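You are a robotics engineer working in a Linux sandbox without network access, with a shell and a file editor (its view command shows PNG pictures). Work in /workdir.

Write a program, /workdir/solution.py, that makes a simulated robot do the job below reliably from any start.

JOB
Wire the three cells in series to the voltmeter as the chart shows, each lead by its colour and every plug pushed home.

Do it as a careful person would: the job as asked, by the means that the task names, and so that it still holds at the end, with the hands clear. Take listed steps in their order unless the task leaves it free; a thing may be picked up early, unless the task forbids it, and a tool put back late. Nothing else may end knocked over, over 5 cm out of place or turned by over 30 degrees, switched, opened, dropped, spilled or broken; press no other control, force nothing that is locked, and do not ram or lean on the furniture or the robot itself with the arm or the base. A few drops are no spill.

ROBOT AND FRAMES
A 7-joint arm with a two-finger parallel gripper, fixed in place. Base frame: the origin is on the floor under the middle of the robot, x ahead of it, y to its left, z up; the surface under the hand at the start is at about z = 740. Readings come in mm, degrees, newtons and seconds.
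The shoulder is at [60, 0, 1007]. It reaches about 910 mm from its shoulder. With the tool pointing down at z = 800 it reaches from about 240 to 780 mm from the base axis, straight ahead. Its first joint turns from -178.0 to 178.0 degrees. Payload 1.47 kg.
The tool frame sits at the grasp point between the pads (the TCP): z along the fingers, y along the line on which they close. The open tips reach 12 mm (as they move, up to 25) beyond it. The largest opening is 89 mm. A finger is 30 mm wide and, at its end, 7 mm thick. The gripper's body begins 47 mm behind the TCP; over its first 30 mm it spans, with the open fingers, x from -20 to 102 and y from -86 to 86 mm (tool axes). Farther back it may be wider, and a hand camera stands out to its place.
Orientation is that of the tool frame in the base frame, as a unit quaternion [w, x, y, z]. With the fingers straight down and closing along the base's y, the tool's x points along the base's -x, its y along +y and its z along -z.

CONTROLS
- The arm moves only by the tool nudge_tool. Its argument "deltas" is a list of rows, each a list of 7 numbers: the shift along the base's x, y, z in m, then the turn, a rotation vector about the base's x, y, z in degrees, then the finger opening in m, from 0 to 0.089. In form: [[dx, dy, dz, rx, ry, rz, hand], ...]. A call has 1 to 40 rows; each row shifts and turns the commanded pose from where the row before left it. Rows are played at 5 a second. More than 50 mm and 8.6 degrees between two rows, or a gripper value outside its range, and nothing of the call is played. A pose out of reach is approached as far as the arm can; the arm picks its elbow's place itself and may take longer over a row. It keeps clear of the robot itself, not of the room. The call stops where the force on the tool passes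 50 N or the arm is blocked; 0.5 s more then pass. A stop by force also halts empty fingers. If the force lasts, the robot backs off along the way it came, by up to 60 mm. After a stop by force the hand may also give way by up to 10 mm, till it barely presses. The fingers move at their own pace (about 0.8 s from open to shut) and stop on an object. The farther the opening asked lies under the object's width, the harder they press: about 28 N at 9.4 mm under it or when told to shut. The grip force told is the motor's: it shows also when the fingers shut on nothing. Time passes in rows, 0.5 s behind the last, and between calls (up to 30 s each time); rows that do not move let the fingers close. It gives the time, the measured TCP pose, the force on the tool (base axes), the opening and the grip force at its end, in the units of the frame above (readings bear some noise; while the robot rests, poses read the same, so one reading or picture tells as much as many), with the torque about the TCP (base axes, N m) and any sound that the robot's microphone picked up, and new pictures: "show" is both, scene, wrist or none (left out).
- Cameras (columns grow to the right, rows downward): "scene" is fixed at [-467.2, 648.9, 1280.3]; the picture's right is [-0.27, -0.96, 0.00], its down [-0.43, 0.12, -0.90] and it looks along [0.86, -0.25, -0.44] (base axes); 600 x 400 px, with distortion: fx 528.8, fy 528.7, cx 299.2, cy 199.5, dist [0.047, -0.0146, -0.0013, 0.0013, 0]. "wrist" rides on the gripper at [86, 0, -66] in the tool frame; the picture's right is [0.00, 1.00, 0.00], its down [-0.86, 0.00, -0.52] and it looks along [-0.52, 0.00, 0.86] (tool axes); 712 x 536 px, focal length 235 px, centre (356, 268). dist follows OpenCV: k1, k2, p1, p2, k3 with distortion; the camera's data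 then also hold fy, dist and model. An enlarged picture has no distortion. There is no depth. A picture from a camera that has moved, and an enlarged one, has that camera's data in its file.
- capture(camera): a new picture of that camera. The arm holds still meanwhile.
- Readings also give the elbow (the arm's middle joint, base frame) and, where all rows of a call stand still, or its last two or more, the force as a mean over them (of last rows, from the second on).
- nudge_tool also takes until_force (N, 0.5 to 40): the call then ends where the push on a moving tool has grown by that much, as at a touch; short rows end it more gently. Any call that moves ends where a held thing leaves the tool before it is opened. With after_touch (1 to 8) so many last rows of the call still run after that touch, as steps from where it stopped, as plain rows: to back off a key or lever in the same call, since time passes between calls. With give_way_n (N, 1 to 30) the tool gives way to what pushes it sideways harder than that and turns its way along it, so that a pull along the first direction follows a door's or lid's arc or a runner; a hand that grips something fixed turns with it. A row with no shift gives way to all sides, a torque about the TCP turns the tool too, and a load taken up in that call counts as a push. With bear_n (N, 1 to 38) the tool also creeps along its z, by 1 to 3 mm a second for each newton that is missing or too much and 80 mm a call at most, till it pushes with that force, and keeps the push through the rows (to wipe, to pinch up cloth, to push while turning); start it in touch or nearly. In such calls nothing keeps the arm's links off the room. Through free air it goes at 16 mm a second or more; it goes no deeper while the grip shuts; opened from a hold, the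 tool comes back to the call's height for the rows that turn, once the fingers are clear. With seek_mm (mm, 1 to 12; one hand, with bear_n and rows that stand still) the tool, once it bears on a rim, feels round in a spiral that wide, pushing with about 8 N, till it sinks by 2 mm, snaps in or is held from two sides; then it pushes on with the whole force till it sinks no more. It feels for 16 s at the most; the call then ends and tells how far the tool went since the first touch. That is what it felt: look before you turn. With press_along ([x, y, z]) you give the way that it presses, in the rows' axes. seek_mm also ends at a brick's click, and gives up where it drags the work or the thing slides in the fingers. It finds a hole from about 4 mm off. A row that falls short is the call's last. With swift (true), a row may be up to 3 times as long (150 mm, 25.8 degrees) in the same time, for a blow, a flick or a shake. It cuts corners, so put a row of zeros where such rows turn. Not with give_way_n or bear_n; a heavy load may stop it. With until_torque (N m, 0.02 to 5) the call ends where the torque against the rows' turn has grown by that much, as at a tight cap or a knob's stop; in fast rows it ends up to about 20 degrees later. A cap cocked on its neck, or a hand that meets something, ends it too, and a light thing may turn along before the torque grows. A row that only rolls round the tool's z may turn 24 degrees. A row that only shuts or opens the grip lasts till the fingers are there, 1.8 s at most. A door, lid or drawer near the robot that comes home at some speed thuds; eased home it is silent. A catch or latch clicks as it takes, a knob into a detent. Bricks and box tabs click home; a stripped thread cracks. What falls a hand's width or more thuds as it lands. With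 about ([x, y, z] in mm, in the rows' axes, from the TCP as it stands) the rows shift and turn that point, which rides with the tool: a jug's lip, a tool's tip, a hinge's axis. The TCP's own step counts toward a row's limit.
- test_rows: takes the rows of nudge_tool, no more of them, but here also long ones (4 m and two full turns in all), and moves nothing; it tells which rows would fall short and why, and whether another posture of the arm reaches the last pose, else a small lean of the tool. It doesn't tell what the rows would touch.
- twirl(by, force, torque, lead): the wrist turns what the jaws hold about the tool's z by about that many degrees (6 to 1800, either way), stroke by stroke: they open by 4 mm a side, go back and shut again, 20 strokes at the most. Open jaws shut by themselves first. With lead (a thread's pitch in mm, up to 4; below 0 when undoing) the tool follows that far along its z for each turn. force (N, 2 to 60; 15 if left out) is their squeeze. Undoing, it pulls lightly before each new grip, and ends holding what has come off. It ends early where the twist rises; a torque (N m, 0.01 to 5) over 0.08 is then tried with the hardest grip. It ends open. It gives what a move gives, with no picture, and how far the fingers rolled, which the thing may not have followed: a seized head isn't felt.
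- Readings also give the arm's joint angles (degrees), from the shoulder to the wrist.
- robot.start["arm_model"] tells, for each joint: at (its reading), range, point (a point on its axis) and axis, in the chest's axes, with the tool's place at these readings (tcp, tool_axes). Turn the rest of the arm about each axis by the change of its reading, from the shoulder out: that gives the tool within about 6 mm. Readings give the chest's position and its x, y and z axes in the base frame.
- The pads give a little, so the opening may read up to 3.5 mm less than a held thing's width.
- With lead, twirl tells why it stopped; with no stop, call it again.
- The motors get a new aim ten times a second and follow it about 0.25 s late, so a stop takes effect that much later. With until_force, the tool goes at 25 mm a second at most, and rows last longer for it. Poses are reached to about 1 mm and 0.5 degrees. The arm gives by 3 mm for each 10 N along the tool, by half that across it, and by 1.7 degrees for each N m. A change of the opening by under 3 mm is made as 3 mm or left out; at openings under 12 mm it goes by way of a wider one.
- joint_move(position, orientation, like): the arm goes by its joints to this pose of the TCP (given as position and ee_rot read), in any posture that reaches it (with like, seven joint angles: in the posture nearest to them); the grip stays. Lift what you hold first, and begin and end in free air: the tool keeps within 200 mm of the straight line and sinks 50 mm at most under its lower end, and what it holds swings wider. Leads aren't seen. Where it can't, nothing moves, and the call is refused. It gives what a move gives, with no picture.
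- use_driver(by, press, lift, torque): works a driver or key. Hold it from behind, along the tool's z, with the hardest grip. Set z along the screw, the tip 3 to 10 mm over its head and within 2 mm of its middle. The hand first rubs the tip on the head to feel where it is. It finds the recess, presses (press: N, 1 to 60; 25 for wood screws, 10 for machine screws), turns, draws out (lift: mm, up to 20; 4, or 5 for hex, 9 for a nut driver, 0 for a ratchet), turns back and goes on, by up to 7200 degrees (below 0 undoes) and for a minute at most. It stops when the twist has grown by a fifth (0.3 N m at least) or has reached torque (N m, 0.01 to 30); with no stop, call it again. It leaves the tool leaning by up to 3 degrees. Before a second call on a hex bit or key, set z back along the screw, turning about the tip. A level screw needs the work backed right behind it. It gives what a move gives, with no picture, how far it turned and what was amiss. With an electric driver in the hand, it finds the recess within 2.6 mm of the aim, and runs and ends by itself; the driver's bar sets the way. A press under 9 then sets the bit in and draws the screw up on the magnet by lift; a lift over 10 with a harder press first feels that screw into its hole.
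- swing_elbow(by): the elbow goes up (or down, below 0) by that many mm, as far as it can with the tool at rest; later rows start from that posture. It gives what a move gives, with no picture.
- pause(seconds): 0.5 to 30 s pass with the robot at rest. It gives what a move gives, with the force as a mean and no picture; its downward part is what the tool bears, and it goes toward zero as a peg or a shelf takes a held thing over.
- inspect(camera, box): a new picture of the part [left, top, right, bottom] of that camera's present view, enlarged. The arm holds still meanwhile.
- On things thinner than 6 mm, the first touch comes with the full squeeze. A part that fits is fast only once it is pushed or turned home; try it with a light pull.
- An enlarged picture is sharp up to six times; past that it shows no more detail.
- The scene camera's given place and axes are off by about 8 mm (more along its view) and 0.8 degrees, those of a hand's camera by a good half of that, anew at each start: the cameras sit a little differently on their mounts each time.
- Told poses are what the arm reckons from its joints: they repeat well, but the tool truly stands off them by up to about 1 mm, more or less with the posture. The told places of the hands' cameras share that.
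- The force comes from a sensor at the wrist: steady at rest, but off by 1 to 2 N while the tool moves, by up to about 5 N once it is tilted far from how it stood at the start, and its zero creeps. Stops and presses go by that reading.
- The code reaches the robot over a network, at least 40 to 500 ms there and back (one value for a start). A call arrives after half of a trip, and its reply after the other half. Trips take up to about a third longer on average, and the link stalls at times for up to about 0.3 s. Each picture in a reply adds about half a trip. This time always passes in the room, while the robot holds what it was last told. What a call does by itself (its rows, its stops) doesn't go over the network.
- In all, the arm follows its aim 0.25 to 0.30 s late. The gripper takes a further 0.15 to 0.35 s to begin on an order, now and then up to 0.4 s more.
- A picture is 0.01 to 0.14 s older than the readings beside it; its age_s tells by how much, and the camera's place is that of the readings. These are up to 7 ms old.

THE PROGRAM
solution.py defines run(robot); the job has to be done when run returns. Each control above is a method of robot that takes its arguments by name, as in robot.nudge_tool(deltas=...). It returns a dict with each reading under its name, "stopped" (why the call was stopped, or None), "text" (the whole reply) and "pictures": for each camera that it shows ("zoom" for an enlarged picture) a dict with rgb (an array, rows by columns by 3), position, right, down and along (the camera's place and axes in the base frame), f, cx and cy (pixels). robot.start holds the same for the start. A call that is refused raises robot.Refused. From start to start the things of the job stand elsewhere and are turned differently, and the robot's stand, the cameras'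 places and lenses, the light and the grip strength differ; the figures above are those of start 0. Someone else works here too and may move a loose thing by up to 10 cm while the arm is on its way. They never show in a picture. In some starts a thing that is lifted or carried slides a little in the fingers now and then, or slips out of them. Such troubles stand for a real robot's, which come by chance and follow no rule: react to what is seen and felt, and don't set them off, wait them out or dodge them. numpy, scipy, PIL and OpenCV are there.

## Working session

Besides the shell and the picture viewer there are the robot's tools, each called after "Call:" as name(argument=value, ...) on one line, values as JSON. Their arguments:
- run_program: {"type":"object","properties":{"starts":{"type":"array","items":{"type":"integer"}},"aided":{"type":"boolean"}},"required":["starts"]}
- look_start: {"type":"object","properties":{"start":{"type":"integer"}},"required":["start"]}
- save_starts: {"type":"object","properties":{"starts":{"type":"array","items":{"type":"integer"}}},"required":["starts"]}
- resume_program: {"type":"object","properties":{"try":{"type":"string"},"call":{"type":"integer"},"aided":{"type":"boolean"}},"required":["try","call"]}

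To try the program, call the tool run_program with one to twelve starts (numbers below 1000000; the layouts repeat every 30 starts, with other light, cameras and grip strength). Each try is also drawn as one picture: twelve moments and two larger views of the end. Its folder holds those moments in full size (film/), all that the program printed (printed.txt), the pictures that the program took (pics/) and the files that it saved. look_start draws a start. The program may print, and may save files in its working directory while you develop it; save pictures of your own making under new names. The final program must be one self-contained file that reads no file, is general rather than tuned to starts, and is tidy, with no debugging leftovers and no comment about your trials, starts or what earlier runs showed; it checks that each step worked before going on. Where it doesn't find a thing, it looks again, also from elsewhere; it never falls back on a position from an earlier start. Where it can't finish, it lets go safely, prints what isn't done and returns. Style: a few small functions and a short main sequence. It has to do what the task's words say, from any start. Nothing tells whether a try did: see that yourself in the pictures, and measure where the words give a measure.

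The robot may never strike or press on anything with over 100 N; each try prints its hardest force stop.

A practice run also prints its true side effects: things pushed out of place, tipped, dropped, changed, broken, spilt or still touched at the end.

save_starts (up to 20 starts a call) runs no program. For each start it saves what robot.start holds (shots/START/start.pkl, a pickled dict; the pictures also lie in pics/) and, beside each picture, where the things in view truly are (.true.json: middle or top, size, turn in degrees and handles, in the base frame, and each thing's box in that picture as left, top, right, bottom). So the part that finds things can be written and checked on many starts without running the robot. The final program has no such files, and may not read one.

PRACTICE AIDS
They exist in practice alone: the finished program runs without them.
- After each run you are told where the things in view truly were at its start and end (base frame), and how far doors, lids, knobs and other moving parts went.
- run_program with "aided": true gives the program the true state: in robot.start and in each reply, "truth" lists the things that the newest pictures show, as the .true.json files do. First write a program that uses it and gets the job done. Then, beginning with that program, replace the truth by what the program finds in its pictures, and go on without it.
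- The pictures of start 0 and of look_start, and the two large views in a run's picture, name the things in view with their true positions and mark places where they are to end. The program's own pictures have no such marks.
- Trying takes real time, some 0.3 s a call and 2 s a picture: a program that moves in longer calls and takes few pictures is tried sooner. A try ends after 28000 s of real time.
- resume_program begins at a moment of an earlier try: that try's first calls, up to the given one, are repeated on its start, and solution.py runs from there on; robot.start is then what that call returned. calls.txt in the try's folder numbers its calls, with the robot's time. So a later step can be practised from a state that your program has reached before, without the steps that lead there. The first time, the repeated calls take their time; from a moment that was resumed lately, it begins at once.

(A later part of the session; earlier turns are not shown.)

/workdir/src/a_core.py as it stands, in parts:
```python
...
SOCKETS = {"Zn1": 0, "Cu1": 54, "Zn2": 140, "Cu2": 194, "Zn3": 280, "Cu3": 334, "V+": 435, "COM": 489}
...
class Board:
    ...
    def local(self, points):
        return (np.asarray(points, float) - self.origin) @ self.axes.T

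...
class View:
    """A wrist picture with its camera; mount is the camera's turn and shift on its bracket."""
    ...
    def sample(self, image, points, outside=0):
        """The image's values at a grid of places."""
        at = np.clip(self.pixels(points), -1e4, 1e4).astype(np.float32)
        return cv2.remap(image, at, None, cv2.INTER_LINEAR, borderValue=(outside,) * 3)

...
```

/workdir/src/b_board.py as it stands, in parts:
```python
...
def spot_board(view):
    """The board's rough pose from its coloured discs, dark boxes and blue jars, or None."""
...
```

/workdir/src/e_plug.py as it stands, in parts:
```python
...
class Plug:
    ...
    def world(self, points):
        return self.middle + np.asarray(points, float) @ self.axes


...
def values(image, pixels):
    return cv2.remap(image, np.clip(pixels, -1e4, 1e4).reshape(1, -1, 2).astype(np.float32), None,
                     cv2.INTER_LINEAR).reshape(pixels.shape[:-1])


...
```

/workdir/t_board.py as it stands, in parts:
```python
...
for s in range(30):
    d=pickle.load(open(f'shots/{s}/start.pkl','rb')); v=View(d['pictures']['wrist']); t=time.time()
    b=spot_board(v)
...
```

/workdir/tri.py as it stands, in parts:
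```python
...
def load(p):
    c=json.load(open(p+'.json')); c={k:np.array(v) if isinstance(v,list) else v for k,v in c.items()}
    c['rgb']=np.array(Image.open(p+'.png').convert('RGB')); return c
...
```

View /workdir/v/a.png

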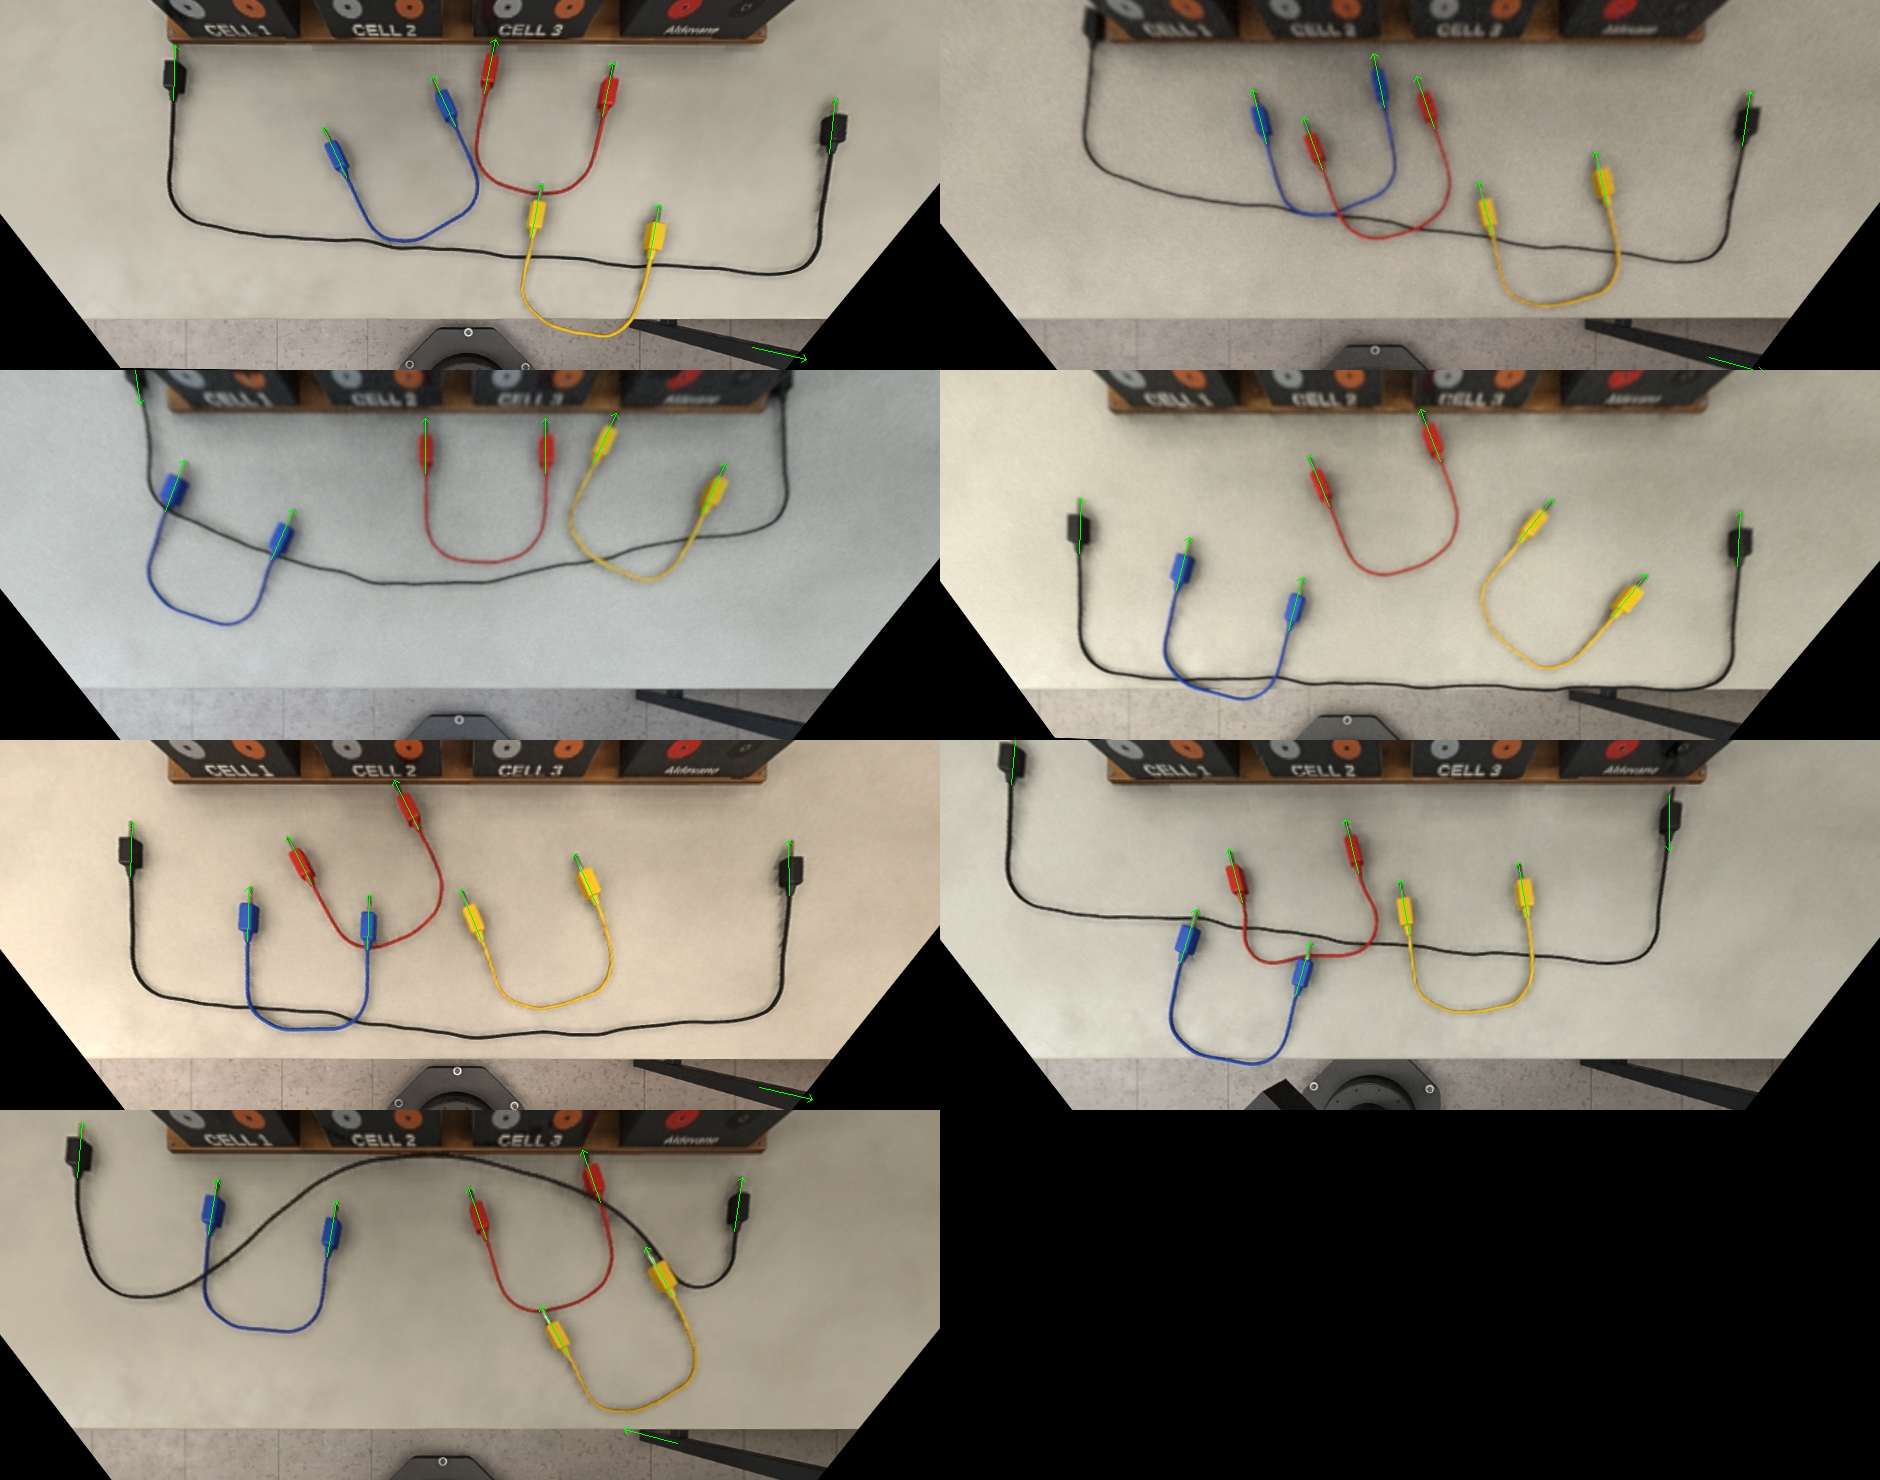

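```bash
cd /workdir; ls; ls runs; cat src/a_core.py src/b_board.py src/c_arm.py
```

```text
base.py
cal.pkl
col.py
lay.py
mont.py
pics
runs
sheet.py
shots
side.py
solution.py
src
start0
t_board.py
t_cal.py
t_cal2.py
t_plug.py
t_plug0.py
tri.py
v
002_start1
004_start0
005_start0
006_start0
007_start0
008_start0
009_start0
010_start0
010_start10
010_start15
010_start17
010_start2
010_start22
010_start25
010_start5
"""Wires three cells in series to a voltmeter with four banana leads. Lengths in mm, angles in degrees."""
import cv2
import numpy as np
from scipy.optimize import least_squares, minimize
from scipy.spatial.transform import Rotation

UP = np.array([0.0, 0.0, 1.0])
BENCH = 740.0
SOCKET_Z = BENCH + 46
# Distance of each socket along the board from the first, as the chart orders them.
SOCKETS = {"Zn1": 0, "Cu1": 54, "Zn2": 140, "Cu2": 194, "Zn3": 280, "Cu3": 334, "V+": 435, "COM": 489}
CHART = {"yellow": ("Cu1", "Zn2"), "blue": ("Cu2", "Zn3"), "red": ("Cu3", "V+"), "black": ("Zn1", "COM")}


def heading(yaw):
    return np.array([np.cos(np.radians(yaw)), np.sin(np.radians(yaw)), 0.0])


def wrap(angle):
    return (angle + 180) % 360 - 180


def tool_axes(yaw, tilt):
    """Fingers down and leaning forward by tilt, the camera behind them."""
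    return Rotation.from_euler("ZY", [yaw, 180 - tilt], degrees=True).as_matrix()


class Board:
    """The row of sockets: u runs along it to the right, v into its face, h up from the bench."""

    def __init__(self, x, y, yaw):
        self.origin, self.yaw = np.array([x, y, BENCH]), yaw
        self.axes = np.array([heading(yaw - 90), heading(yaw), UP])

    def world(self, points):
        return self.origin + np.asarray(points, float) @ self.axes

    def local(self, points):
        return (np.asarray(points, float) - self.origin) @ self.axes.T

    def socket(self, name):
        return self.world([SOCKETS[name], 0, SOCKET_Z - BENCH])


class View:
    """A wrist picture with its camera; mount is the camera's turn and shift on its bracket."""

    def __init__(self, picture, mount=np.zeros(6), white=None):
        self.picture = picture
        told = np.array([picture["right"], picture["down"], picture["along"]], float)
        self.axes = Rotation.from_rotvec(mount[:3], degrees=True).as_matrix() @ told
        self.eye = np.array(picture["position"], float) + mount[3:] @ told
        self.f, self.centre = picture["f"], np.array([picture["cx"], picture["cy"]]) - 0.5
        self.white = white

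    def pixels(self, points):
        q = (np.asarray(points, float) - self.eye) @ self.axes.T
        return self.centre + self.f * q[..., :2] / np.maximum(q[..., 2:], 1e-3)

    def shows(self, points):
        at = self.pixels(points)
        return bool(np.all((at >= 0) & (at < self.picture["rgb"].shape[1::-1])))

    def rays(self, pixels):
        q = (np.asarray(pixels, float) - self.centre) / self.f
        return q @ self.axes[:2] + self.axes[2]

    def on_level(self, pixels, z):
        rays = self.rays(pixels)
        return self.eye + rays * (z - self.eye[2]) / rays[..., 2:]

    def sample(self, image, points, outside=0):
        """The image's values at a grid of places."""
        at = np.clip(self.pixels(points), -1e4, 1e4).astype(np.float32)
        return cv2.remap(image, at, None, cv2.INTER_LINEAR, borderValue=(outside,) * 3)

    def balanced(self):
        """The picture with the bench as white (1, 1, 1)."""
        rgb = self.picture["rgb"].astype(np.float32)
        value = rgb.max(2)
        pale = (value > np.percentile(value, 65)) & (value - rgb.min(2) < 0.35 * value)
        return rgb / np.median(rgb[pale], 0).astype(np.float32)


def hues(rgb, low, high, saturation=0.45, value=0.25):
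    hsv = cv2.cvtColor(rgb, cv2.COLOR_RGB2HSV)
    return ((hsv[..., 0] - low) % 360 < high - low) & (hsv[..., 1] > saturation) & (hsv[..., 2] > value)


def spot_board(view):
    """The board's rough pose from its coloured discs, dark boxes and blue jars, or None."""
    rgb = view.balanced()
    discs = hues(rgb, -10, 25, value=0.55)
    maps = [cv2.GaussianBlur(m.astype(np.float32), (0, 0), 1.5)
            for m in (discs, rgb.max(2) < 0.5, hues(rgb, 195, 220), rgb.min(2) > 0.6)]
    marks = [[(SOCKETS[s], 0, 46) for s in ("Cu1", "Cu2", "Cu3", "V+")],
             [(u + du, 0, 46) for u in (0, 140, 280, 435) for du in (-20, 27, 74)],
             [(u, 25, 100) for u in (27, 167, 307)],
             [(u, -25, 0) for u in range(0, 500, 60)]]

    def score(pose):
        board = Board(*pose)
        return sum(w * view.sample(m, board.world(p)[None]).mean()
                   for w, m, p in zip((0.5, 0.2, 0.2, 0.1), maps, marks))

    _, _, stats, middles = cv2.connectedComponentsWithStats(discs.astype(np.uint8))
    places = view.on_level(middles[1:][stats[1:, 4] > 8], SOCKET_Z)
    guesses = []
    for a in places:
        for b in places:
            yaw = np.degrees(np.arctan2(*(b - a)[1::-1])) + 90
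            if 80 < np.linalg.norm(b - a) < 400 and (a - view.eye) @ heading(yaw) > 0:
                guesses += [(*(a - SOCKETS[s] * heading(yaw - 90))[:2], yaw) for s in ("Cu1", "Cu2", "Cu3")]
    if not guesses:
        return None
    best = minimize(lambda p: -score(p), max(guesses, key=score), method="Nelder-Mead",
                    options={"initial_simplex": max(guesses, key=score) + np.vstack([np.zeros(3), np.diag([4, 4, 1])])})
    spot_board.score = -best.fun
    return Board(*best.x) if -best.fun > 0.45 else None


SHOULDER = np.array([60.0, 0.0, 1007.0])


def bearing(place):
    return np.degrees(np.arctan2(place[1] - SHOULDER[1], place[0] - SHOULDER[0]))


class Arm:
    """Keeps the commanded pose as (place, yaw, tilt); the yaw isn't wrapped, as the wrist can't turn for ever."""

    def __init__(self, robot):
        self.robot, self.reply, self.mount = robot, robot.start, np.zeros(6)
        self.hand = robot.start["opening"]
        self.place, self.axes = self.measured()
        yaw = np.degrees(np.arctan2(-self.axes[1, 0], -self.axes[0, 0]))
        by_wrist = bearing(self.place) - 180 - robot.start["joint angles"][6]
        self.yaw, self.tilt = by_wrist + wrap(yaw - by_wrist), 0.0

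    def measured(self):
        w, x, y, z = self.reply["ee_rot"]
        return np.array(self.reply["position"], float), Rotation.from_quat([x, y, z, w]).as_matrix()

    def rows(self, poses, step):
        rows, (place, yaw, tilt), axes = [], (self.place, self.yaw, self.tilt), self.axes
        for to_place, to_yaw, to_tilt in poses:
            n = int(max(np.linalg.norm(to_place - place) / step, np.hypot(to_yaw - yaw, to_tilt - tilt) / 7.5)) + 1
            for k in np.arange(1, n + 1) / n:
                to_axes = tool_axes(yaw + k * (to_yaw - yaw), tilt + k * (to_tilt - tilt))
                turn = Rotation.from_matrix(to_axes @ axes.T).as_rotvec(degrees=True)
                rows.append([*((to_place - place) / n / 1000), *turn, self.hand / 1000])
                axes = to_axes
            place, yaw, tilt = to_place, to_yaw, to_tilt
        return rows

    def go(self, *poses, hand=None, step=35, **options):
        """Moves through the poses; tells whether it got there."""
        self.hand = self.hand if hand is None else hand
        rows = self.rows(poses, step)
        for i in range(0, len(rows), 40):
            self.reply = self.robot.nudge_tool(deltas=rows[i:i + 40], **options)
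            if self.reply["stopped"]:
                return False
        self.place, self.yaw, self.tilt = poses[-1]
        self.axes = tool_axes(self.yaw, self.tilt)
        return True

    def look(self, box=None):
        if box is None:
            return View(self.robot.capture(camera="wrist")["pictures"]["wrist"], self.mount)
        return View(self.robot.inspect(camera="wrist", box=[int(b) for b in box])["pictures"]["zoom"], self.mount)
```

```bash
cd /workdir; cat src/d_cal.py src/e_plug.py; cat t_cal.py t_plug.py; cat mont.py tri.py; cat base.py
```

```text
def face_patch(view, image, board, name, half, scale):
    """The face round a socket as seen square on, with scale pixels to the mm."""
    steps = np.arange(-half * scale, half * scale + 1) / scale
    du, dh = np.meshgrid(steps, steps)
    return view.sample(image, board.socket(name) + du[..., None] * board.axes[0] + dh[..., None] * UP)


def best_match(patch, template, scale):
    """Offset in mm of the template's best place from the patch's middle, and how well it fits."""
    fit = cv2.matchTemplate(patch, template, cv2.TM_CCOEFF_NORMED)
    row, col = np.unravel_index(np.argmax(fit[1:-1, 1:-1]), (fit.shape[0] - 2, fit.shape[1] - 2))
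    near = fit[row:row + 3, col:col + 3]
    fine = [0.5 * (a - c) / min(a - 2 * b + c, -1e-9) for a, b, c in (near[1], near[:, 1])]
    return (np.array([col, row]) + 1 + np.clip(fine, -1, 1) - (fit.shape[0] - 1) / 2) / scale, near[1, 1]


def rings(radii, values, half, scale):
    steps = np.arange(-half * scale, half * scale + 1) / scale
    return np.interp(np.hypot(*np.meshgrid(steps, steps)), radii, values).astype(np.float32)


def see_discs(view, board):
    """Pixels of the middles of the socket discs that are in plain view."""
    value, found = view.balanced().max(2), {}
    template = rings([2, 3, 11.3, 12.7], [0.3, 1, 1, 0], 14, 2)
    for name in list(SOCKETS)[:-1]:
        if view.shows(board.socket(name) + np.outer([-30, 30], board.axes[0])):
            (du, dh), fit = best_match(face_patch(view, value, board, name, 30, 2), template, 2)
            if fit > 0.88:
                found[name] = view.pixels(board.socket(name) + du * board.axes[0] + dh * UP)
    return found


def calibrate(views, board):
    """Fits the board's pose and the camera's mount to the discs in several views."""
    sights = [(view.picture, see_discs(view, board)) for view in views]

    def misfit(x):
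        errors = [x[3:6] / 1.5, x[6:] / 10]
        for picture, discs in sights:
            view = View(picture, x[3:])
            for name, pixel in discs.items():
                place = Board(*x[:3]).socket(name)
                errors.append((view.pixels(place) - pixel) * np.linalg.norm(place - view.eye) / view.f)
        return np.concatenate(errors)

    fit = least_squares(misfit, [*board.origin[:2], board.yaw, *np.zeros(6)], loss="cauchy", f_scale=1.5)
    calibrate.res = fit.fun[6:].reshape(-1, 2); calibrate.sights = sights
    return Board(*fit.x[:3]), fit.x[3:]


# A plug along its own axis, from its middle: relief -27.5 to -17.5, body to 9.5, pin to 27.5.
TIP, SHOULDER_AT, BACK, TAIL = 27.5, 9.5, -17.5, -27.5
LYING_Z = BENCH + 7
BODY = np.array([(x, y, z) for x in (BACK + 2, SHOULDER_AT - 2) for y in (-5, 5) for z in (-5, 5)])
HUES = {"red": (-20, 12), "yellow": (36, 65), "blue": (205, 250)}


class Plug:
    def __init__(self, colour, middle, yaw, pitch=0.0, fit=0.0):
        self.colour, self.middle, self.yaw, self.pitch, self.fit = colour, np.array(middle), yaw, pitch, fit
        self.axes = Rotation.from_euler("ZY", [yaw, -pitch], degrees=True).as_matrix().T

    def world(self, points):
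        return self.middle + np.asarray(points, float) @ self.axes


def colour_map(rgb, colour):
    """How much each pixel looks like a lead of that colour, from 0 to 1."""
    hue, saturation, value = cv2.split(cv2.cvtColor(cv2.GaussianBlur(rgb, (0, 0), 0.6), cv2.COLOR_RGB2HSV))
    if colour == "black":
        return np.clip((0.62 - value) / 0.3, 0, 1) * np.clip((0.16 - saturation * value) / 0.06, 0, 1)
    low, high = HUES[colour]
    return np.clip((saturation - 0.15) / 0.4, 0, 1) * ((hue - low) % 360 < high - low) * np.clip(value / 0.15, 0, 1)


def outline(view, plug, count=48):
    """Pixels round the silhouette of the plug's body, their outward normals and the pixels per mm."""
    scale = view.f / ((plug.middle - view.eye) @ view.axes[2])
    corners = view.pixels(plug.world(BODY))
    turn = np.linspace(0, 2 * np.pi, 24, endpoint=False)
    rounded = corners[:, None] + 2 * scale * np.stack([np.cos(turn), np.sin(turn)], 1)
    hull = rounded.reshape(-1, 2)[cv2.convexHull(rounded.reshape(-1, 2).astype(np.float32), returnPoints=False)[:, 0]]
    sides = np.roll(hull, -1, 0) - hull
    ends = np.cumsum(np.linalg.norm(sides, axis=1))
    along = np.linspace(0, ends[-1], count, endpoint=False)
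    i = np.searchsorted(ends, along, side="right")
    sides = sides[i] / np.linalg.norm(sides[i], axis=1, keepdims=True)
    return np.roll(hull, -1, 0)[i] - sides * (ends[i] - along)[:, None], sides[:, ::-1] * [1, -1], scale


def values(image, pixels):
    return cv2.remap(image, np.clip(pixels, -1e4, 1e4).reshape(1, -1, 2).astype(np.float32), None,
                     cv2.INTER_LINEAR).reshape(pixels.shape[:-1])


def likeness(view, shade, plug):
    """How well a colour map shows the plug: body filled, edge clear, relief at the tail and none at the pin."""
    edge, normal, scale = outline(view, plug)
    steps = np.array([0.5, 1.5, 3.0])[:, None, None] * scale * normal
    body = values(shade, edge - steps).mean() - values(shade, edge + steps).mean()
    tail = values(shade, view.pixels(plug.world([(x, 0, 0) for x in (-24, -27, -30, -34)]))).mean()
    pin = values(shade, view.pixels(plug.world([(x, 0, 0) for x in (22, 25, 29, 32)]))).mean()
    return 0.8 * body + 0.2 * (tail - pin)


def fit_lying(view, shade, colour, place):
    """The best pose of a plug that lies on the bench with its body near the place."""
    def plug(x):
        return Plug(colour, np.array([x[0], x[1], LYING_Z]) + 4 * heading(x[2]), x[2])

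    def refine(x):
        return minimize(lambda x: -likeness(view, shade, plug(x)), x, method="Nelder-Mead",
                        options={"initial_simplex": x + np.vstack([np.zeros(3), np.diag([2, 2, 8])]),
                                 "xatol": 0.15, "fatol": 1e-3})

    yaw = max(range(0, 360, 15), key=lambda yaw: likeness(view, shade, plug([*place[:2], yaw])))
    best = min((refine(np.array([*place[:2], yaw + flip])) for flip in (0, 180)), key=lambda r: r.fun)
    found = plug(best.x)
    found.fit = -best.fun
    return found


def find_plugs(view, grid, usable):
    """The plugs that lie on a 1 mm grid of places, and for each colour where on the grid it shows."""
    rgb, plugs, masks = view.balanced(), [], {}
    for colour in CHART:
        shade = colour_map(rgb, colour)
        masks[colour] = (view.sample(shade, grid) > 0.45) & usable
        depth = cv2.distanceTransform(masks[colour].astype(np.uint8), cv2.DIST_L2, 5)
        depth[cv2.dilate((depth > 15).astype(np.uint8), np.ones((61, 61))) > 0] = 0
        depth = cv2.GaussianBlur(depth, (0, 0), 3)
        for _ in range(6):
            peak = np.unravel_index(np.argmax(depth), depth.shape)
            if depth[peak] < 3.2:
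                break
            plug = fit_lying(view, shade, colour, grid[peak])
            depth[np.linalg.norm(grid - grid[peak], axis=2) < 13] = 0
            if plug.fit > 0.45 and all(np.linalg.norm(p.middle - plug.middle) > 11 for p in plugs):
                plugs.append(plug)
    return plugs, masks
import pickle,time,glob
for f in ('a_core','b_board','c_arm','d_cal'): exec(open(f'src/{f}.py').read())
np.set_printoptions(precision=2,suppress=True,linewidth=160)
from PIL import Image
cal={}
for s in (0,2,5,10,15,17,22,25):
    log,b0=pickle.load(open(f'runs/010_start{s}/log.pkl','rb'))
    P={t:p for t,p,r in log}
    b=Board(*b0); m=np.zeros(6)
    for it in range(2):
        b,m=calibrate([View(P[t],m) for t in 'ABCDEFG'],b)
    print(s,b.origin,round(b.yaw,2),m,'rms',calibrate.res.std(0),[''.join(k[0]+k[-1] for k in d) for p,d in calibrate.sights])
    cal[s]=((*b.origin[:2],b.yaw),m)
    off={}
    for p,d in calibrate.sights:
        v=View(p,m)
        for k,px in d.items():
            r=v.rays(px); q=v.eye+r*((b.origin-v.eye)@b.axes[1])/(r@b.axes[1]); off.setdefault(k,[]).append(b.local(q)[[0,2]])
    print('    ',*[f'{k}{np.mean(o,0).round(1)}' for k,o in off.items()])
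    for sub in ('ABCD','BCD'):
        b2,m2=calibrate([View(P[t],m) for t in sub],b); print('    ',sub,b2.origin,round(b2.yaw,2),m2)
    if s==5:
        v=View(P['D'],m); val=v.balanced().max(2)
        a=np.hstack([face_patch(v,val,b,k,30,4) for k in list(SOCKETS)[2:6]]); Image.fromarray((np.clip(a[::-1],0,1)*255).astype(np.uint8)).save('v/a.png')
pickle.dump(cal,open('cal.pkl','wb'))
import pickle,time,glob,json
for f in ('a_core','b_board','c_arm','d_cal','e_plug'): exec(open(f'src/{f}.py').read())
np.set_printoptions(precision=1,suppress=True,linewidth=160)
from PIL import Image
cal=pickle.load(open('cal.pkl','rb')); ims=[]
for s in (0,2,5,15,17,22,25):
    log,b0=pickle.load(open(f'runs/010_start{s}/log.pkl','rb'))
    P={t:p for t,p,r in log}
    T=[t for t in json.load(open(f'shots/{s}/pics/000_scene.true.json'))['things']+json.load(open(f'shots/{s}/pics/000_wrist.true.json'))['things'] if 'plug' in t['name']]
    b=Board(*cal[s][0]); m=cal[s][1]
    U,V=np.meshgrid(np.arange(-220,720.),np.arange(40,-330.,-1)); grid=b.world(np.stack([U,V,7+0*U],-1)); usable=(V<-6)|(U<-55)|(U>550)
    for t in ('A','F'):
        v=View(P[t],m); t0=time.time(); plugs,masks=find_plugs(v,grid,usable); o=[]
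        im=v.sample(v.picture['rgb'],grid).copy()
        for p in plugs:
            q=min((x for x in T if x['name'].startswith(p.colour)),key=lambda x:np.linalg.norm(x['centre']-p.middle))
            e=(p.middle-q['centre'])@p.axes.T
            o.append(f"{p.colour[:3]}{p.fit:.2f}({e[0]:.1f},{e[1]:.1f},{wrap(p.yaw-q['yaw']-90):.0f})")
            a,c=[(int(x[0]+220),int(40-x[1])) for x in b.local(p.world([(TAIL,0,0),(TIP,0,0)]))]
            cv2.arrowedLine(im,a,c,(0,255,0),1)
        print(s,t,f'{time.time()-t0:.1f}s',*o)
        if t=='A': ims.append(im)
ims.append(0*im)
Image.fromarray(np.vstack([np.hstack(ims[i:i+2]) for i in range(0,8,2)])).save('v/a.png')
import sys,numpy as np
from PIL import Image
# usage: mont.py out cols [-r] [-s scale] files...
a=sys.argv[1:]; out=a.pop(0); cols=int(a.pop(0)); rot=False; sc=1
while a[0].startswith('-'):
    o=a.pop(0)
    if o=='-r': rot=True
    if o=='-s': sc=float(a.pop(0))
ims=[Image.open(f).convert('RGB') for f in a]
if rot: ims=[i.rotate(180) if ('wrist' in f or 'zoom' in f) else i for i,f in zip(ims,a)]
ims=[i.resize((int(i.width*sc),int(i.height*sc)),Image.LANCZOS) for i in ims]
w=max(i.width for i in ims);h=max(i.height for i in ims)
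M=Image.new('RGB',(w*cols,h*((len(ims)+cols-1)//cols)))
from PIL import ImageDraw
for k,i in enumerate(ims):
    ImageDraw.Draw(i).text((3,3),a[k].split('/')[-1],fill=(255,0,255))
    M.paste(i,(k%cols*w,k//cols*h))
M.save(out)
import numpy as np,cv2,json
from PIL import Image
def load(p):
    c=json.load(open(p+'.json')); c={k:np.array(v) if isinstance(v,list) else v for k,v in c.items()}
    c['rgb']=np.array(Image.open(p+'.png').convert('RGB')); return c
def ray(c,x,y):
    d=c['along']+(x-c['cx'])/c['f']*c['right']+(y-c['cy'])/c['f']*c['down']; return d/np.linalg.norm(d)
def proj(c,P):
    d=np.asarray(P,float)-c['position']; z=d@c['along']; return np.stack([c['cx']+c['f']*(d@c['right'])/z,c['cy']+c['f']*(d@c['down'])/z],-1)
def tri(obs):
    A=0;b=0
    for c,x,y in obs:
        d=ray(c,x,y);M=np.eye(3)-np.outer(d,d);A=A+M;b=b+M@c['position']
    P=np.linalg.solve(A,b)
    return P,[np.round(proj(c,P)-[x,y],1).tolist() for c,x,y in obs]
if __name__=='__main__':
    C={k:load(f'runs/004_start0/pics/{k:03d}_wrist') for k in (1,2,3,5,7,9,11,13)}
    def o(k,x,y,ox=0,oy=0): return (C[k],711-(x-ox),535-(y-oy))
    S={'Zn1':[o(1,187,245),o(2,849,245,712),o(3,290,734,0,536),o(11,318,602,0,536)],
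    'Cu1':[o(1,225,243),o(2,899,243,712),o(3,366,733,0,536),o(11,379,613,0,536)],
    'Zn2':[o(1,284,239),o(2,976,241,712),o(7,119,1269,0,1072)],
    'Cu2':[o(1,319,238),o(2,1023,239,712),o(3,546,729,0,536),o(7,195,1268,0,1072),o(11,583,651,0,536)],
    'Zn3':[o(1,377,234),o(2,1095,237,712),o(3,648,728,0,536),o(7,310,1267,0,1072),o(9,141,192)],
    'Cu3':[o(1,412,233),o(2,1139,235,712),o(7,378,1266,0,1072)],
    'V':[o(1,477,229),o(2,1218,232,712),o(7,498,1264,0,1072),o(9,341,191)],
    'COM':[o(2,1260,231,712),o(7,559,1264,0,1072),o(9,405,190)]}
    PP=[]
    for k,v in S.items():
        P,r=tri(v);PP.append(P);print(k,P.round(1),r)
    PP=np.array(PP);u=PP[-1]-PP[0];u/=np.linalg.norm(u);print(u,np.degrees(np.arctan2(u[1],u[0])))
    n=np.cross([0,0,1],u)
    print(((PP-PP[0])@u).round(1),((PP-PP[0])@n).round(1))
    for nm,ob in {'bl':[o(1,170,265),o(2,826,279,712),o(3,229,790,0,536)],'br':[o(1,528,241),o(2,1283,258,712),o(7,597,1310,0,1072),o(9,460,237)],
      'mtl':[o(1,530,146),o(2,1226,120,712)],'mtr':[o(1,593,159),o(2,1351,129,712)],'mbl':[o(2,1184,255,712),o(7,462,1305,0,1072),o(9,302,233)],'mbr':[o(2,1268,252,712),o(7,574,1303,0,1072),o(9,443,231)],
      'c3tl':[o(2,1068,209,712),o(7,269,1222,0,1072),o(9,86,153)],'c3tr':[o(2,1167,207,712),o(7,416,1222,0,1072)],'c3bl':[o(2,1075,262,712),o(7,284,1312,0,1072),o(9,122,238)],'c3br':[o(2,1153,259,712),o(7,408,1309,0,1072)]}.items():
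        P,r=tri(ob);print(nm,np.round([(P-PP[0])@u,(P-PP[0])@n,P[2]-740],1),r)
import numpy as np, pickle
from scipy.spatial.transform import Rotation as Rot
np.set_printoptions(precision=1,suppress=True,linewidth=160)
def rot_of(r):
    w,x,y,z=r['ee_rot']; return Rot.from_quat([x,y,z,w]).as_matrix()
def tool(yaw,tilt):
    return (Rot.from_euler('z',yaw,degrees=True)*Rot.from_euler('y',180-tilt,degrees=True)).as_matrix()
def dirv(yaw): return np.array([np.cos(np.radians(yaw)),np.sin(np.radians(yaw)),0])
Z=np.array([0,0,1.])
class A:
    def __init__(s,robot):
        s.robot=robot; s.r=robot.start; s.log=[]; s.p=np.array(s.r['position']); s.R=rot_of(s.r); s.hand=s.r['opening']
    def say(s,tag=''):
        r=s.r
        print(f"{tag} t={r['time']} err={np.array(r['position'])-s.p} rot={Rot.from_matrix(rot_of(r)@s.R.T).as_rotvec(degrees=True)} p={r['position']} F={r['wrist_force']} T={r['torque']} o={r['opening']} g={r['grasp_force']} J={r['joint angles']} stop={r['stopped']}",
          [l for l in r['text'].split('\n') if l.split(':')[0] not in ('time','position','ee_rot','wrist_force','torque','opening','grasp_force','joint angles','elbow','chest position','chest axes',"joints allow a turn about the tool's z of")])
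    def sync(s): s.p=np.array(s.r['position']); s.R=rot_of(s.r)
    def move(s,p=None,R=None,hand=None,step=35,tag='',**k):
        p=s.p if p is None else np.array(p,float); R=s.R if R is None else R; s.hand=s.hand if hand is None else hand
        d=p-s.p; w=Rot.from_matrix(R@s.R.T).as_rotvec(degrees=True)
        n=int(max(1,np.ceil(np.linalg.norm(d)/step),np.ceil(np.linalg.norm(w)/7)))
        s.r=s.robot.nudge_tool(deltas=[[*(d/n/1000),*(w/n),s.hand/1000]]*n,**k)
        s.p=p;s.R=R
        s.say(tag); s.log.append(s.r)
        if s.r['stopped']: s.sync()
        return s.r
    def zoom(s,box,cam='wrist'):
        r=s.robot.inspect(camera=cam,box=box); s.log.append(r); return r
    def truth(s,r=None):
        for t in (r or s.r).get('truth',[]):
            if 'plug' in t['name']: print('   ',t['name'],t['centre'],t.get('yaw'),t.get('tilt'))
```

View /workdir/start0/pics/000_scene.png

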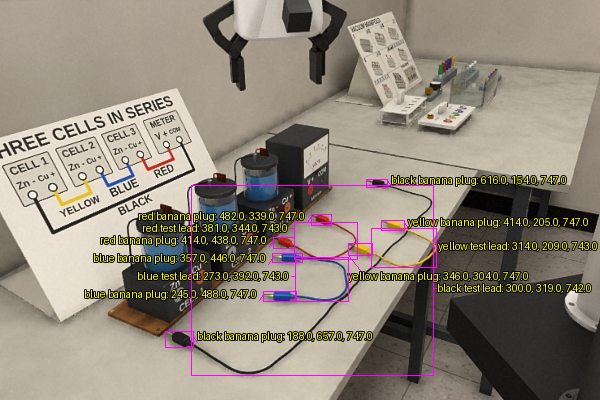

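View /workdir/start0/pics/000_wrist.png

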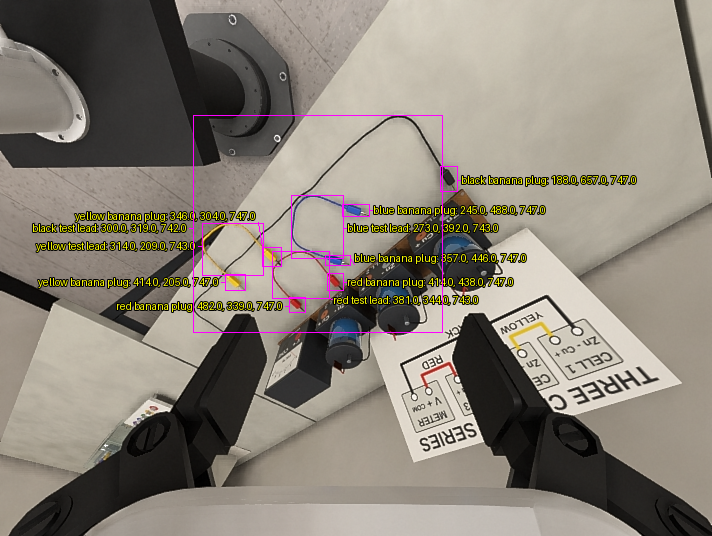

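```bash
cd /workdir; cat lay.py; ls v; cat solution.py | tail -50; python3 -c "
import pickle
s=pickle.load(open('shots/0/start.pkl','rb'))
print(s.keys()); print(s['arm_model']); print(s['text'])
"; nproc; free -g
```

```text
import json,numpy as np
for s in range(30):
    T={}
    for cam in ('scene','wrist'):
        for t in json.load(open(f'shots/{s}/pics/000_{cam}.true.json'))['things']:
            T[(t['name'],tuple(t['centre']))]=t
    print(s,' | '.join(f"{t['name'][:3]} {t['centre'][0]:.0f},{t['centre'][1]:.0f},{t['centre'][2]:.0f} y{t['yaw']:.0f} t{t['tilt']}" for t in T.values() if 'plug' in t['name']), set(t['name'] for t in T.values() if 'plug' not in t['name'] and 'lead' not in t['name']))
a.png
b.png
scene_0.png
scene_18.png
scene_27.png
scene_9.png
wrist_0.png
wrist_12.png
wrist_18.png
wrist_24.png
wrist_6.png
        self.yaw, self.tilt = by_wrist + wrap(yaw - by_wrist), 0.0

    def measured(self):
        w, x, y, z = self.reply["ee_rot"]
        return np.array(self.reply["position"], float), Rotation.from_quat([x, y, z, w]).as_matrix()

    def rows(self, poses, step):
        rows, (place, yaw, tilt), axes = [], (self.place, self.yaw, self.tilt), self.axes
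        for to_place, to_yaw, to_tilt in poses:
            n = int(max(np.linalg.norm(to_place - place) / step, np.hypot(to_yaw - yaw, to_tilt - tilt) / 7.5)) + 1
            for k in np.arange(1, n + 1) / n:
                to_axes = tool_axes(yaw + k * (to_yaw - yaw), tilt + k * (to_tilt - tilt))
                turn = Rotation.from_matrix(to_axes @ axes.T).as_rotvec(degrees=True)
                rows.append([*((to_place - place) / n / 1000), *turn, self.hand / 1000])
                axes = to_axes
            place, yaw, tilt = to_place, to_yaw, to_tilt
        return rows

    def go(self, *poses, hand=None, step=35, **options):
        """Moves through the poses; tells whether it got there."""
        self.hand = self.hand if hand is None else hand
        rows = self.rows(poses, step)
        for i in range(0, len(rows), 40):
            self.reply = self.robot.nudge_tool(deltas=rows[i:i + 40], **options)
            if self.reply["stopped"]:
                return False
        self.place, self.yaw, self.tilt = poses[-1]
        self.axes = tool_axes(self.yaw, self.tilt)
        return True

    def look(self, box=None):
        if box is None:
            return View(self.robot.capture(camera="wrist")["pictures"]["wrist"], self.mount)
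        return View(self.robot.inspect(camera="wrist", box=[int(b) for b in box])["pictures"]["zoom"], self.mount)
import pickle
def run(robot):
    arm=Arm(robot); log=[]
    v=View(robot.start['pictures']['wrist'])
    b=spot_board(v)
    k=arm.yaw+wrap(b.yaw-arm.yaw)
    def snap(tag,box=None):
        v=arm.look(box); log.append((tag,v.picture,{a:arm.reply[a] for a in arm.reply if a not in('pictures','text')})); return v
    for tag,p,dy,t,h in [('A',(245,-150,260),0,0,89),('B',(90,-130,120),28,20,89),('D',(245,-120,90),0,30,89),('C',(400,-130,120),-28,20,89),('E',(400,-150,200),-10,5,89),('F',(90,-150,200),10,5,89),('G',(245,-190,200),0,15,22)]:
        ok=arm.go((b.world(p),k+dy,t),hand=h)
        print(tag,ok,arm.reply['stopped'],arm.reply['joint angles'],np.round(arm.measured()[0]-arm.place,1))
        snap(tag)
        if tag=='A':
            snap('A1',(100,20,400,300)); snap('A2',(312,20,612,300))
    snap('G1',(296,260,416,350))
    pickle.dump((log,(*b.origin[:2],b.yaw)),open('log.pkl','wb'))
dict_keys(['stopped', 'text', 'time', 'position', 'ee_rot', 'wrist_force', 'torque', 'opening', 'grasp_force', 'joint angles', 'elbow', 'chest position', 'chest axes', 'pictures', 'arm_model'])
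{'at': [75.79, 7.4, 0.44, 81.03, 0.0, 91.43, -103.7], 'range': [[-175.0, 175.0], [-116.0, 118.0], [-175.0, 175.0], [-3.0, 181.0], [-175.0, 175.0], [-95.0, 178.0], [-175.0, 175.0]], 'point': [[60.0, 0.0, 0.0], [60.0, 0.0, 0.0], [69.3, 36.6, 290.6], [81.7, 87.1, 283.8], [162.8, 417.6, 370.7], [162.8, 417.6, 370.7], [180.8, 491.6, 273.9]], 'axis': [[0.0, 0.0, 1.0], [-0.9694, 0.2455, 0.0], [0.0316, 0.1248, 0.9917], [-0.9712, 0.2381, 0.001], [0.2381, 0.9709, 0.0275], [-0.9712, 0.2381, 0.0009], [-0.0003, 0.0027, -1.0]], 'slides': [False, False, False, False, False, False, False], 'tcp': [180.8, 492.0, 124.1], 'tool_axes': [[-1.0, 0.0013, 0.0003], [0.0013, 1.0, 0.0027], [-0.0003, 0.0027, -1.0]]}
time: 0.0
position: [180.9, 492.0, 1131.0]
ee_rot: [0.0, 0.001, 1.0, 0.002]
wrist_force: [0.0, 0.0, 0.0]
torque: [0.0, 0.0, 0.0]
opening: 88.9
grasp_force: 0.1
joint angles: [75.8, 7.4, 0.4, 81.0, 0.0, 91.4, -103.7]
elbow: [82.0, 87.1, 1291.2]
chest position: [0.1, -0.1, 1007.0]
chest axes: [[1.0, 0.0, 0.0], [0.0, 1.0, 0.0], [0.0, 0.0, 1.0]]
2
               total        used        free      shared  buff/cache   available
Mem:               3           0           3           0           0           3
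Swap:              0           0           0
```

```bash
cd /workdir; cat > t_all.py <<'E'
import pickle,time,glob,json
for f in ('a_core','b_board','c_arm','d_cal','e_plug'): exec(open(f'src/{f}.py').read())
from PIL import Image
ims=[];B={}
for s in range(30):
    st=pickle.load(open(f'shots/{s}/start.pkl','rb'))
    v=View(st['pictures']['wrist']); b=spot_board(v); B[s]=(*b.origin[:2],b.yaw)
    U,V=np.meshgrid(np.arange(-220,720.,1.6),np.arange(70,-300.,-1.6)); grid=b.world(np.stack([U,V,5+0*U],-1))
    im=v.sample(v.picture['rgb'],grid).copy()
    T=[t for t in json.load(open(f'shots/{s}/pics/000_scene.true.json'))['things']+json.load(open(f'shots/{s}/pics/000_wrist.true.json'))['things'] if 'plug' in t['name']]
    for t in T:
        p=Plug('',t['centre'],t['yaw']+90)
        a,c=[(int((x[0]+220)/1.6),int((70-x[1])/1.6)) for x in b.local(p.world([(TAIL,0,0),(TIP,0,0)]))]
        cv2.arrowedLine(im,a,c,(0,200,0),1)
    for u in SOCKETS.values(): cv2.circle(im,(int((u+220)/1.6),int(70/1.6)),3,(255,0,255),-1)
    cv2.putText(im,str(s),(3,20),0,0.7,(255,0,255),2)
    ims.append(im)
pickle.dump(B,open('boards.pkl','wb'))
for k in range(2):
    Image.fromarray(np.vstack([np.hstack(ims[i:i+3]) for i in range(15*k,15*k+15,3)])).save(f'v/all{k}.png')
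E
python3 t_all.py
```

```text
(no output)
```

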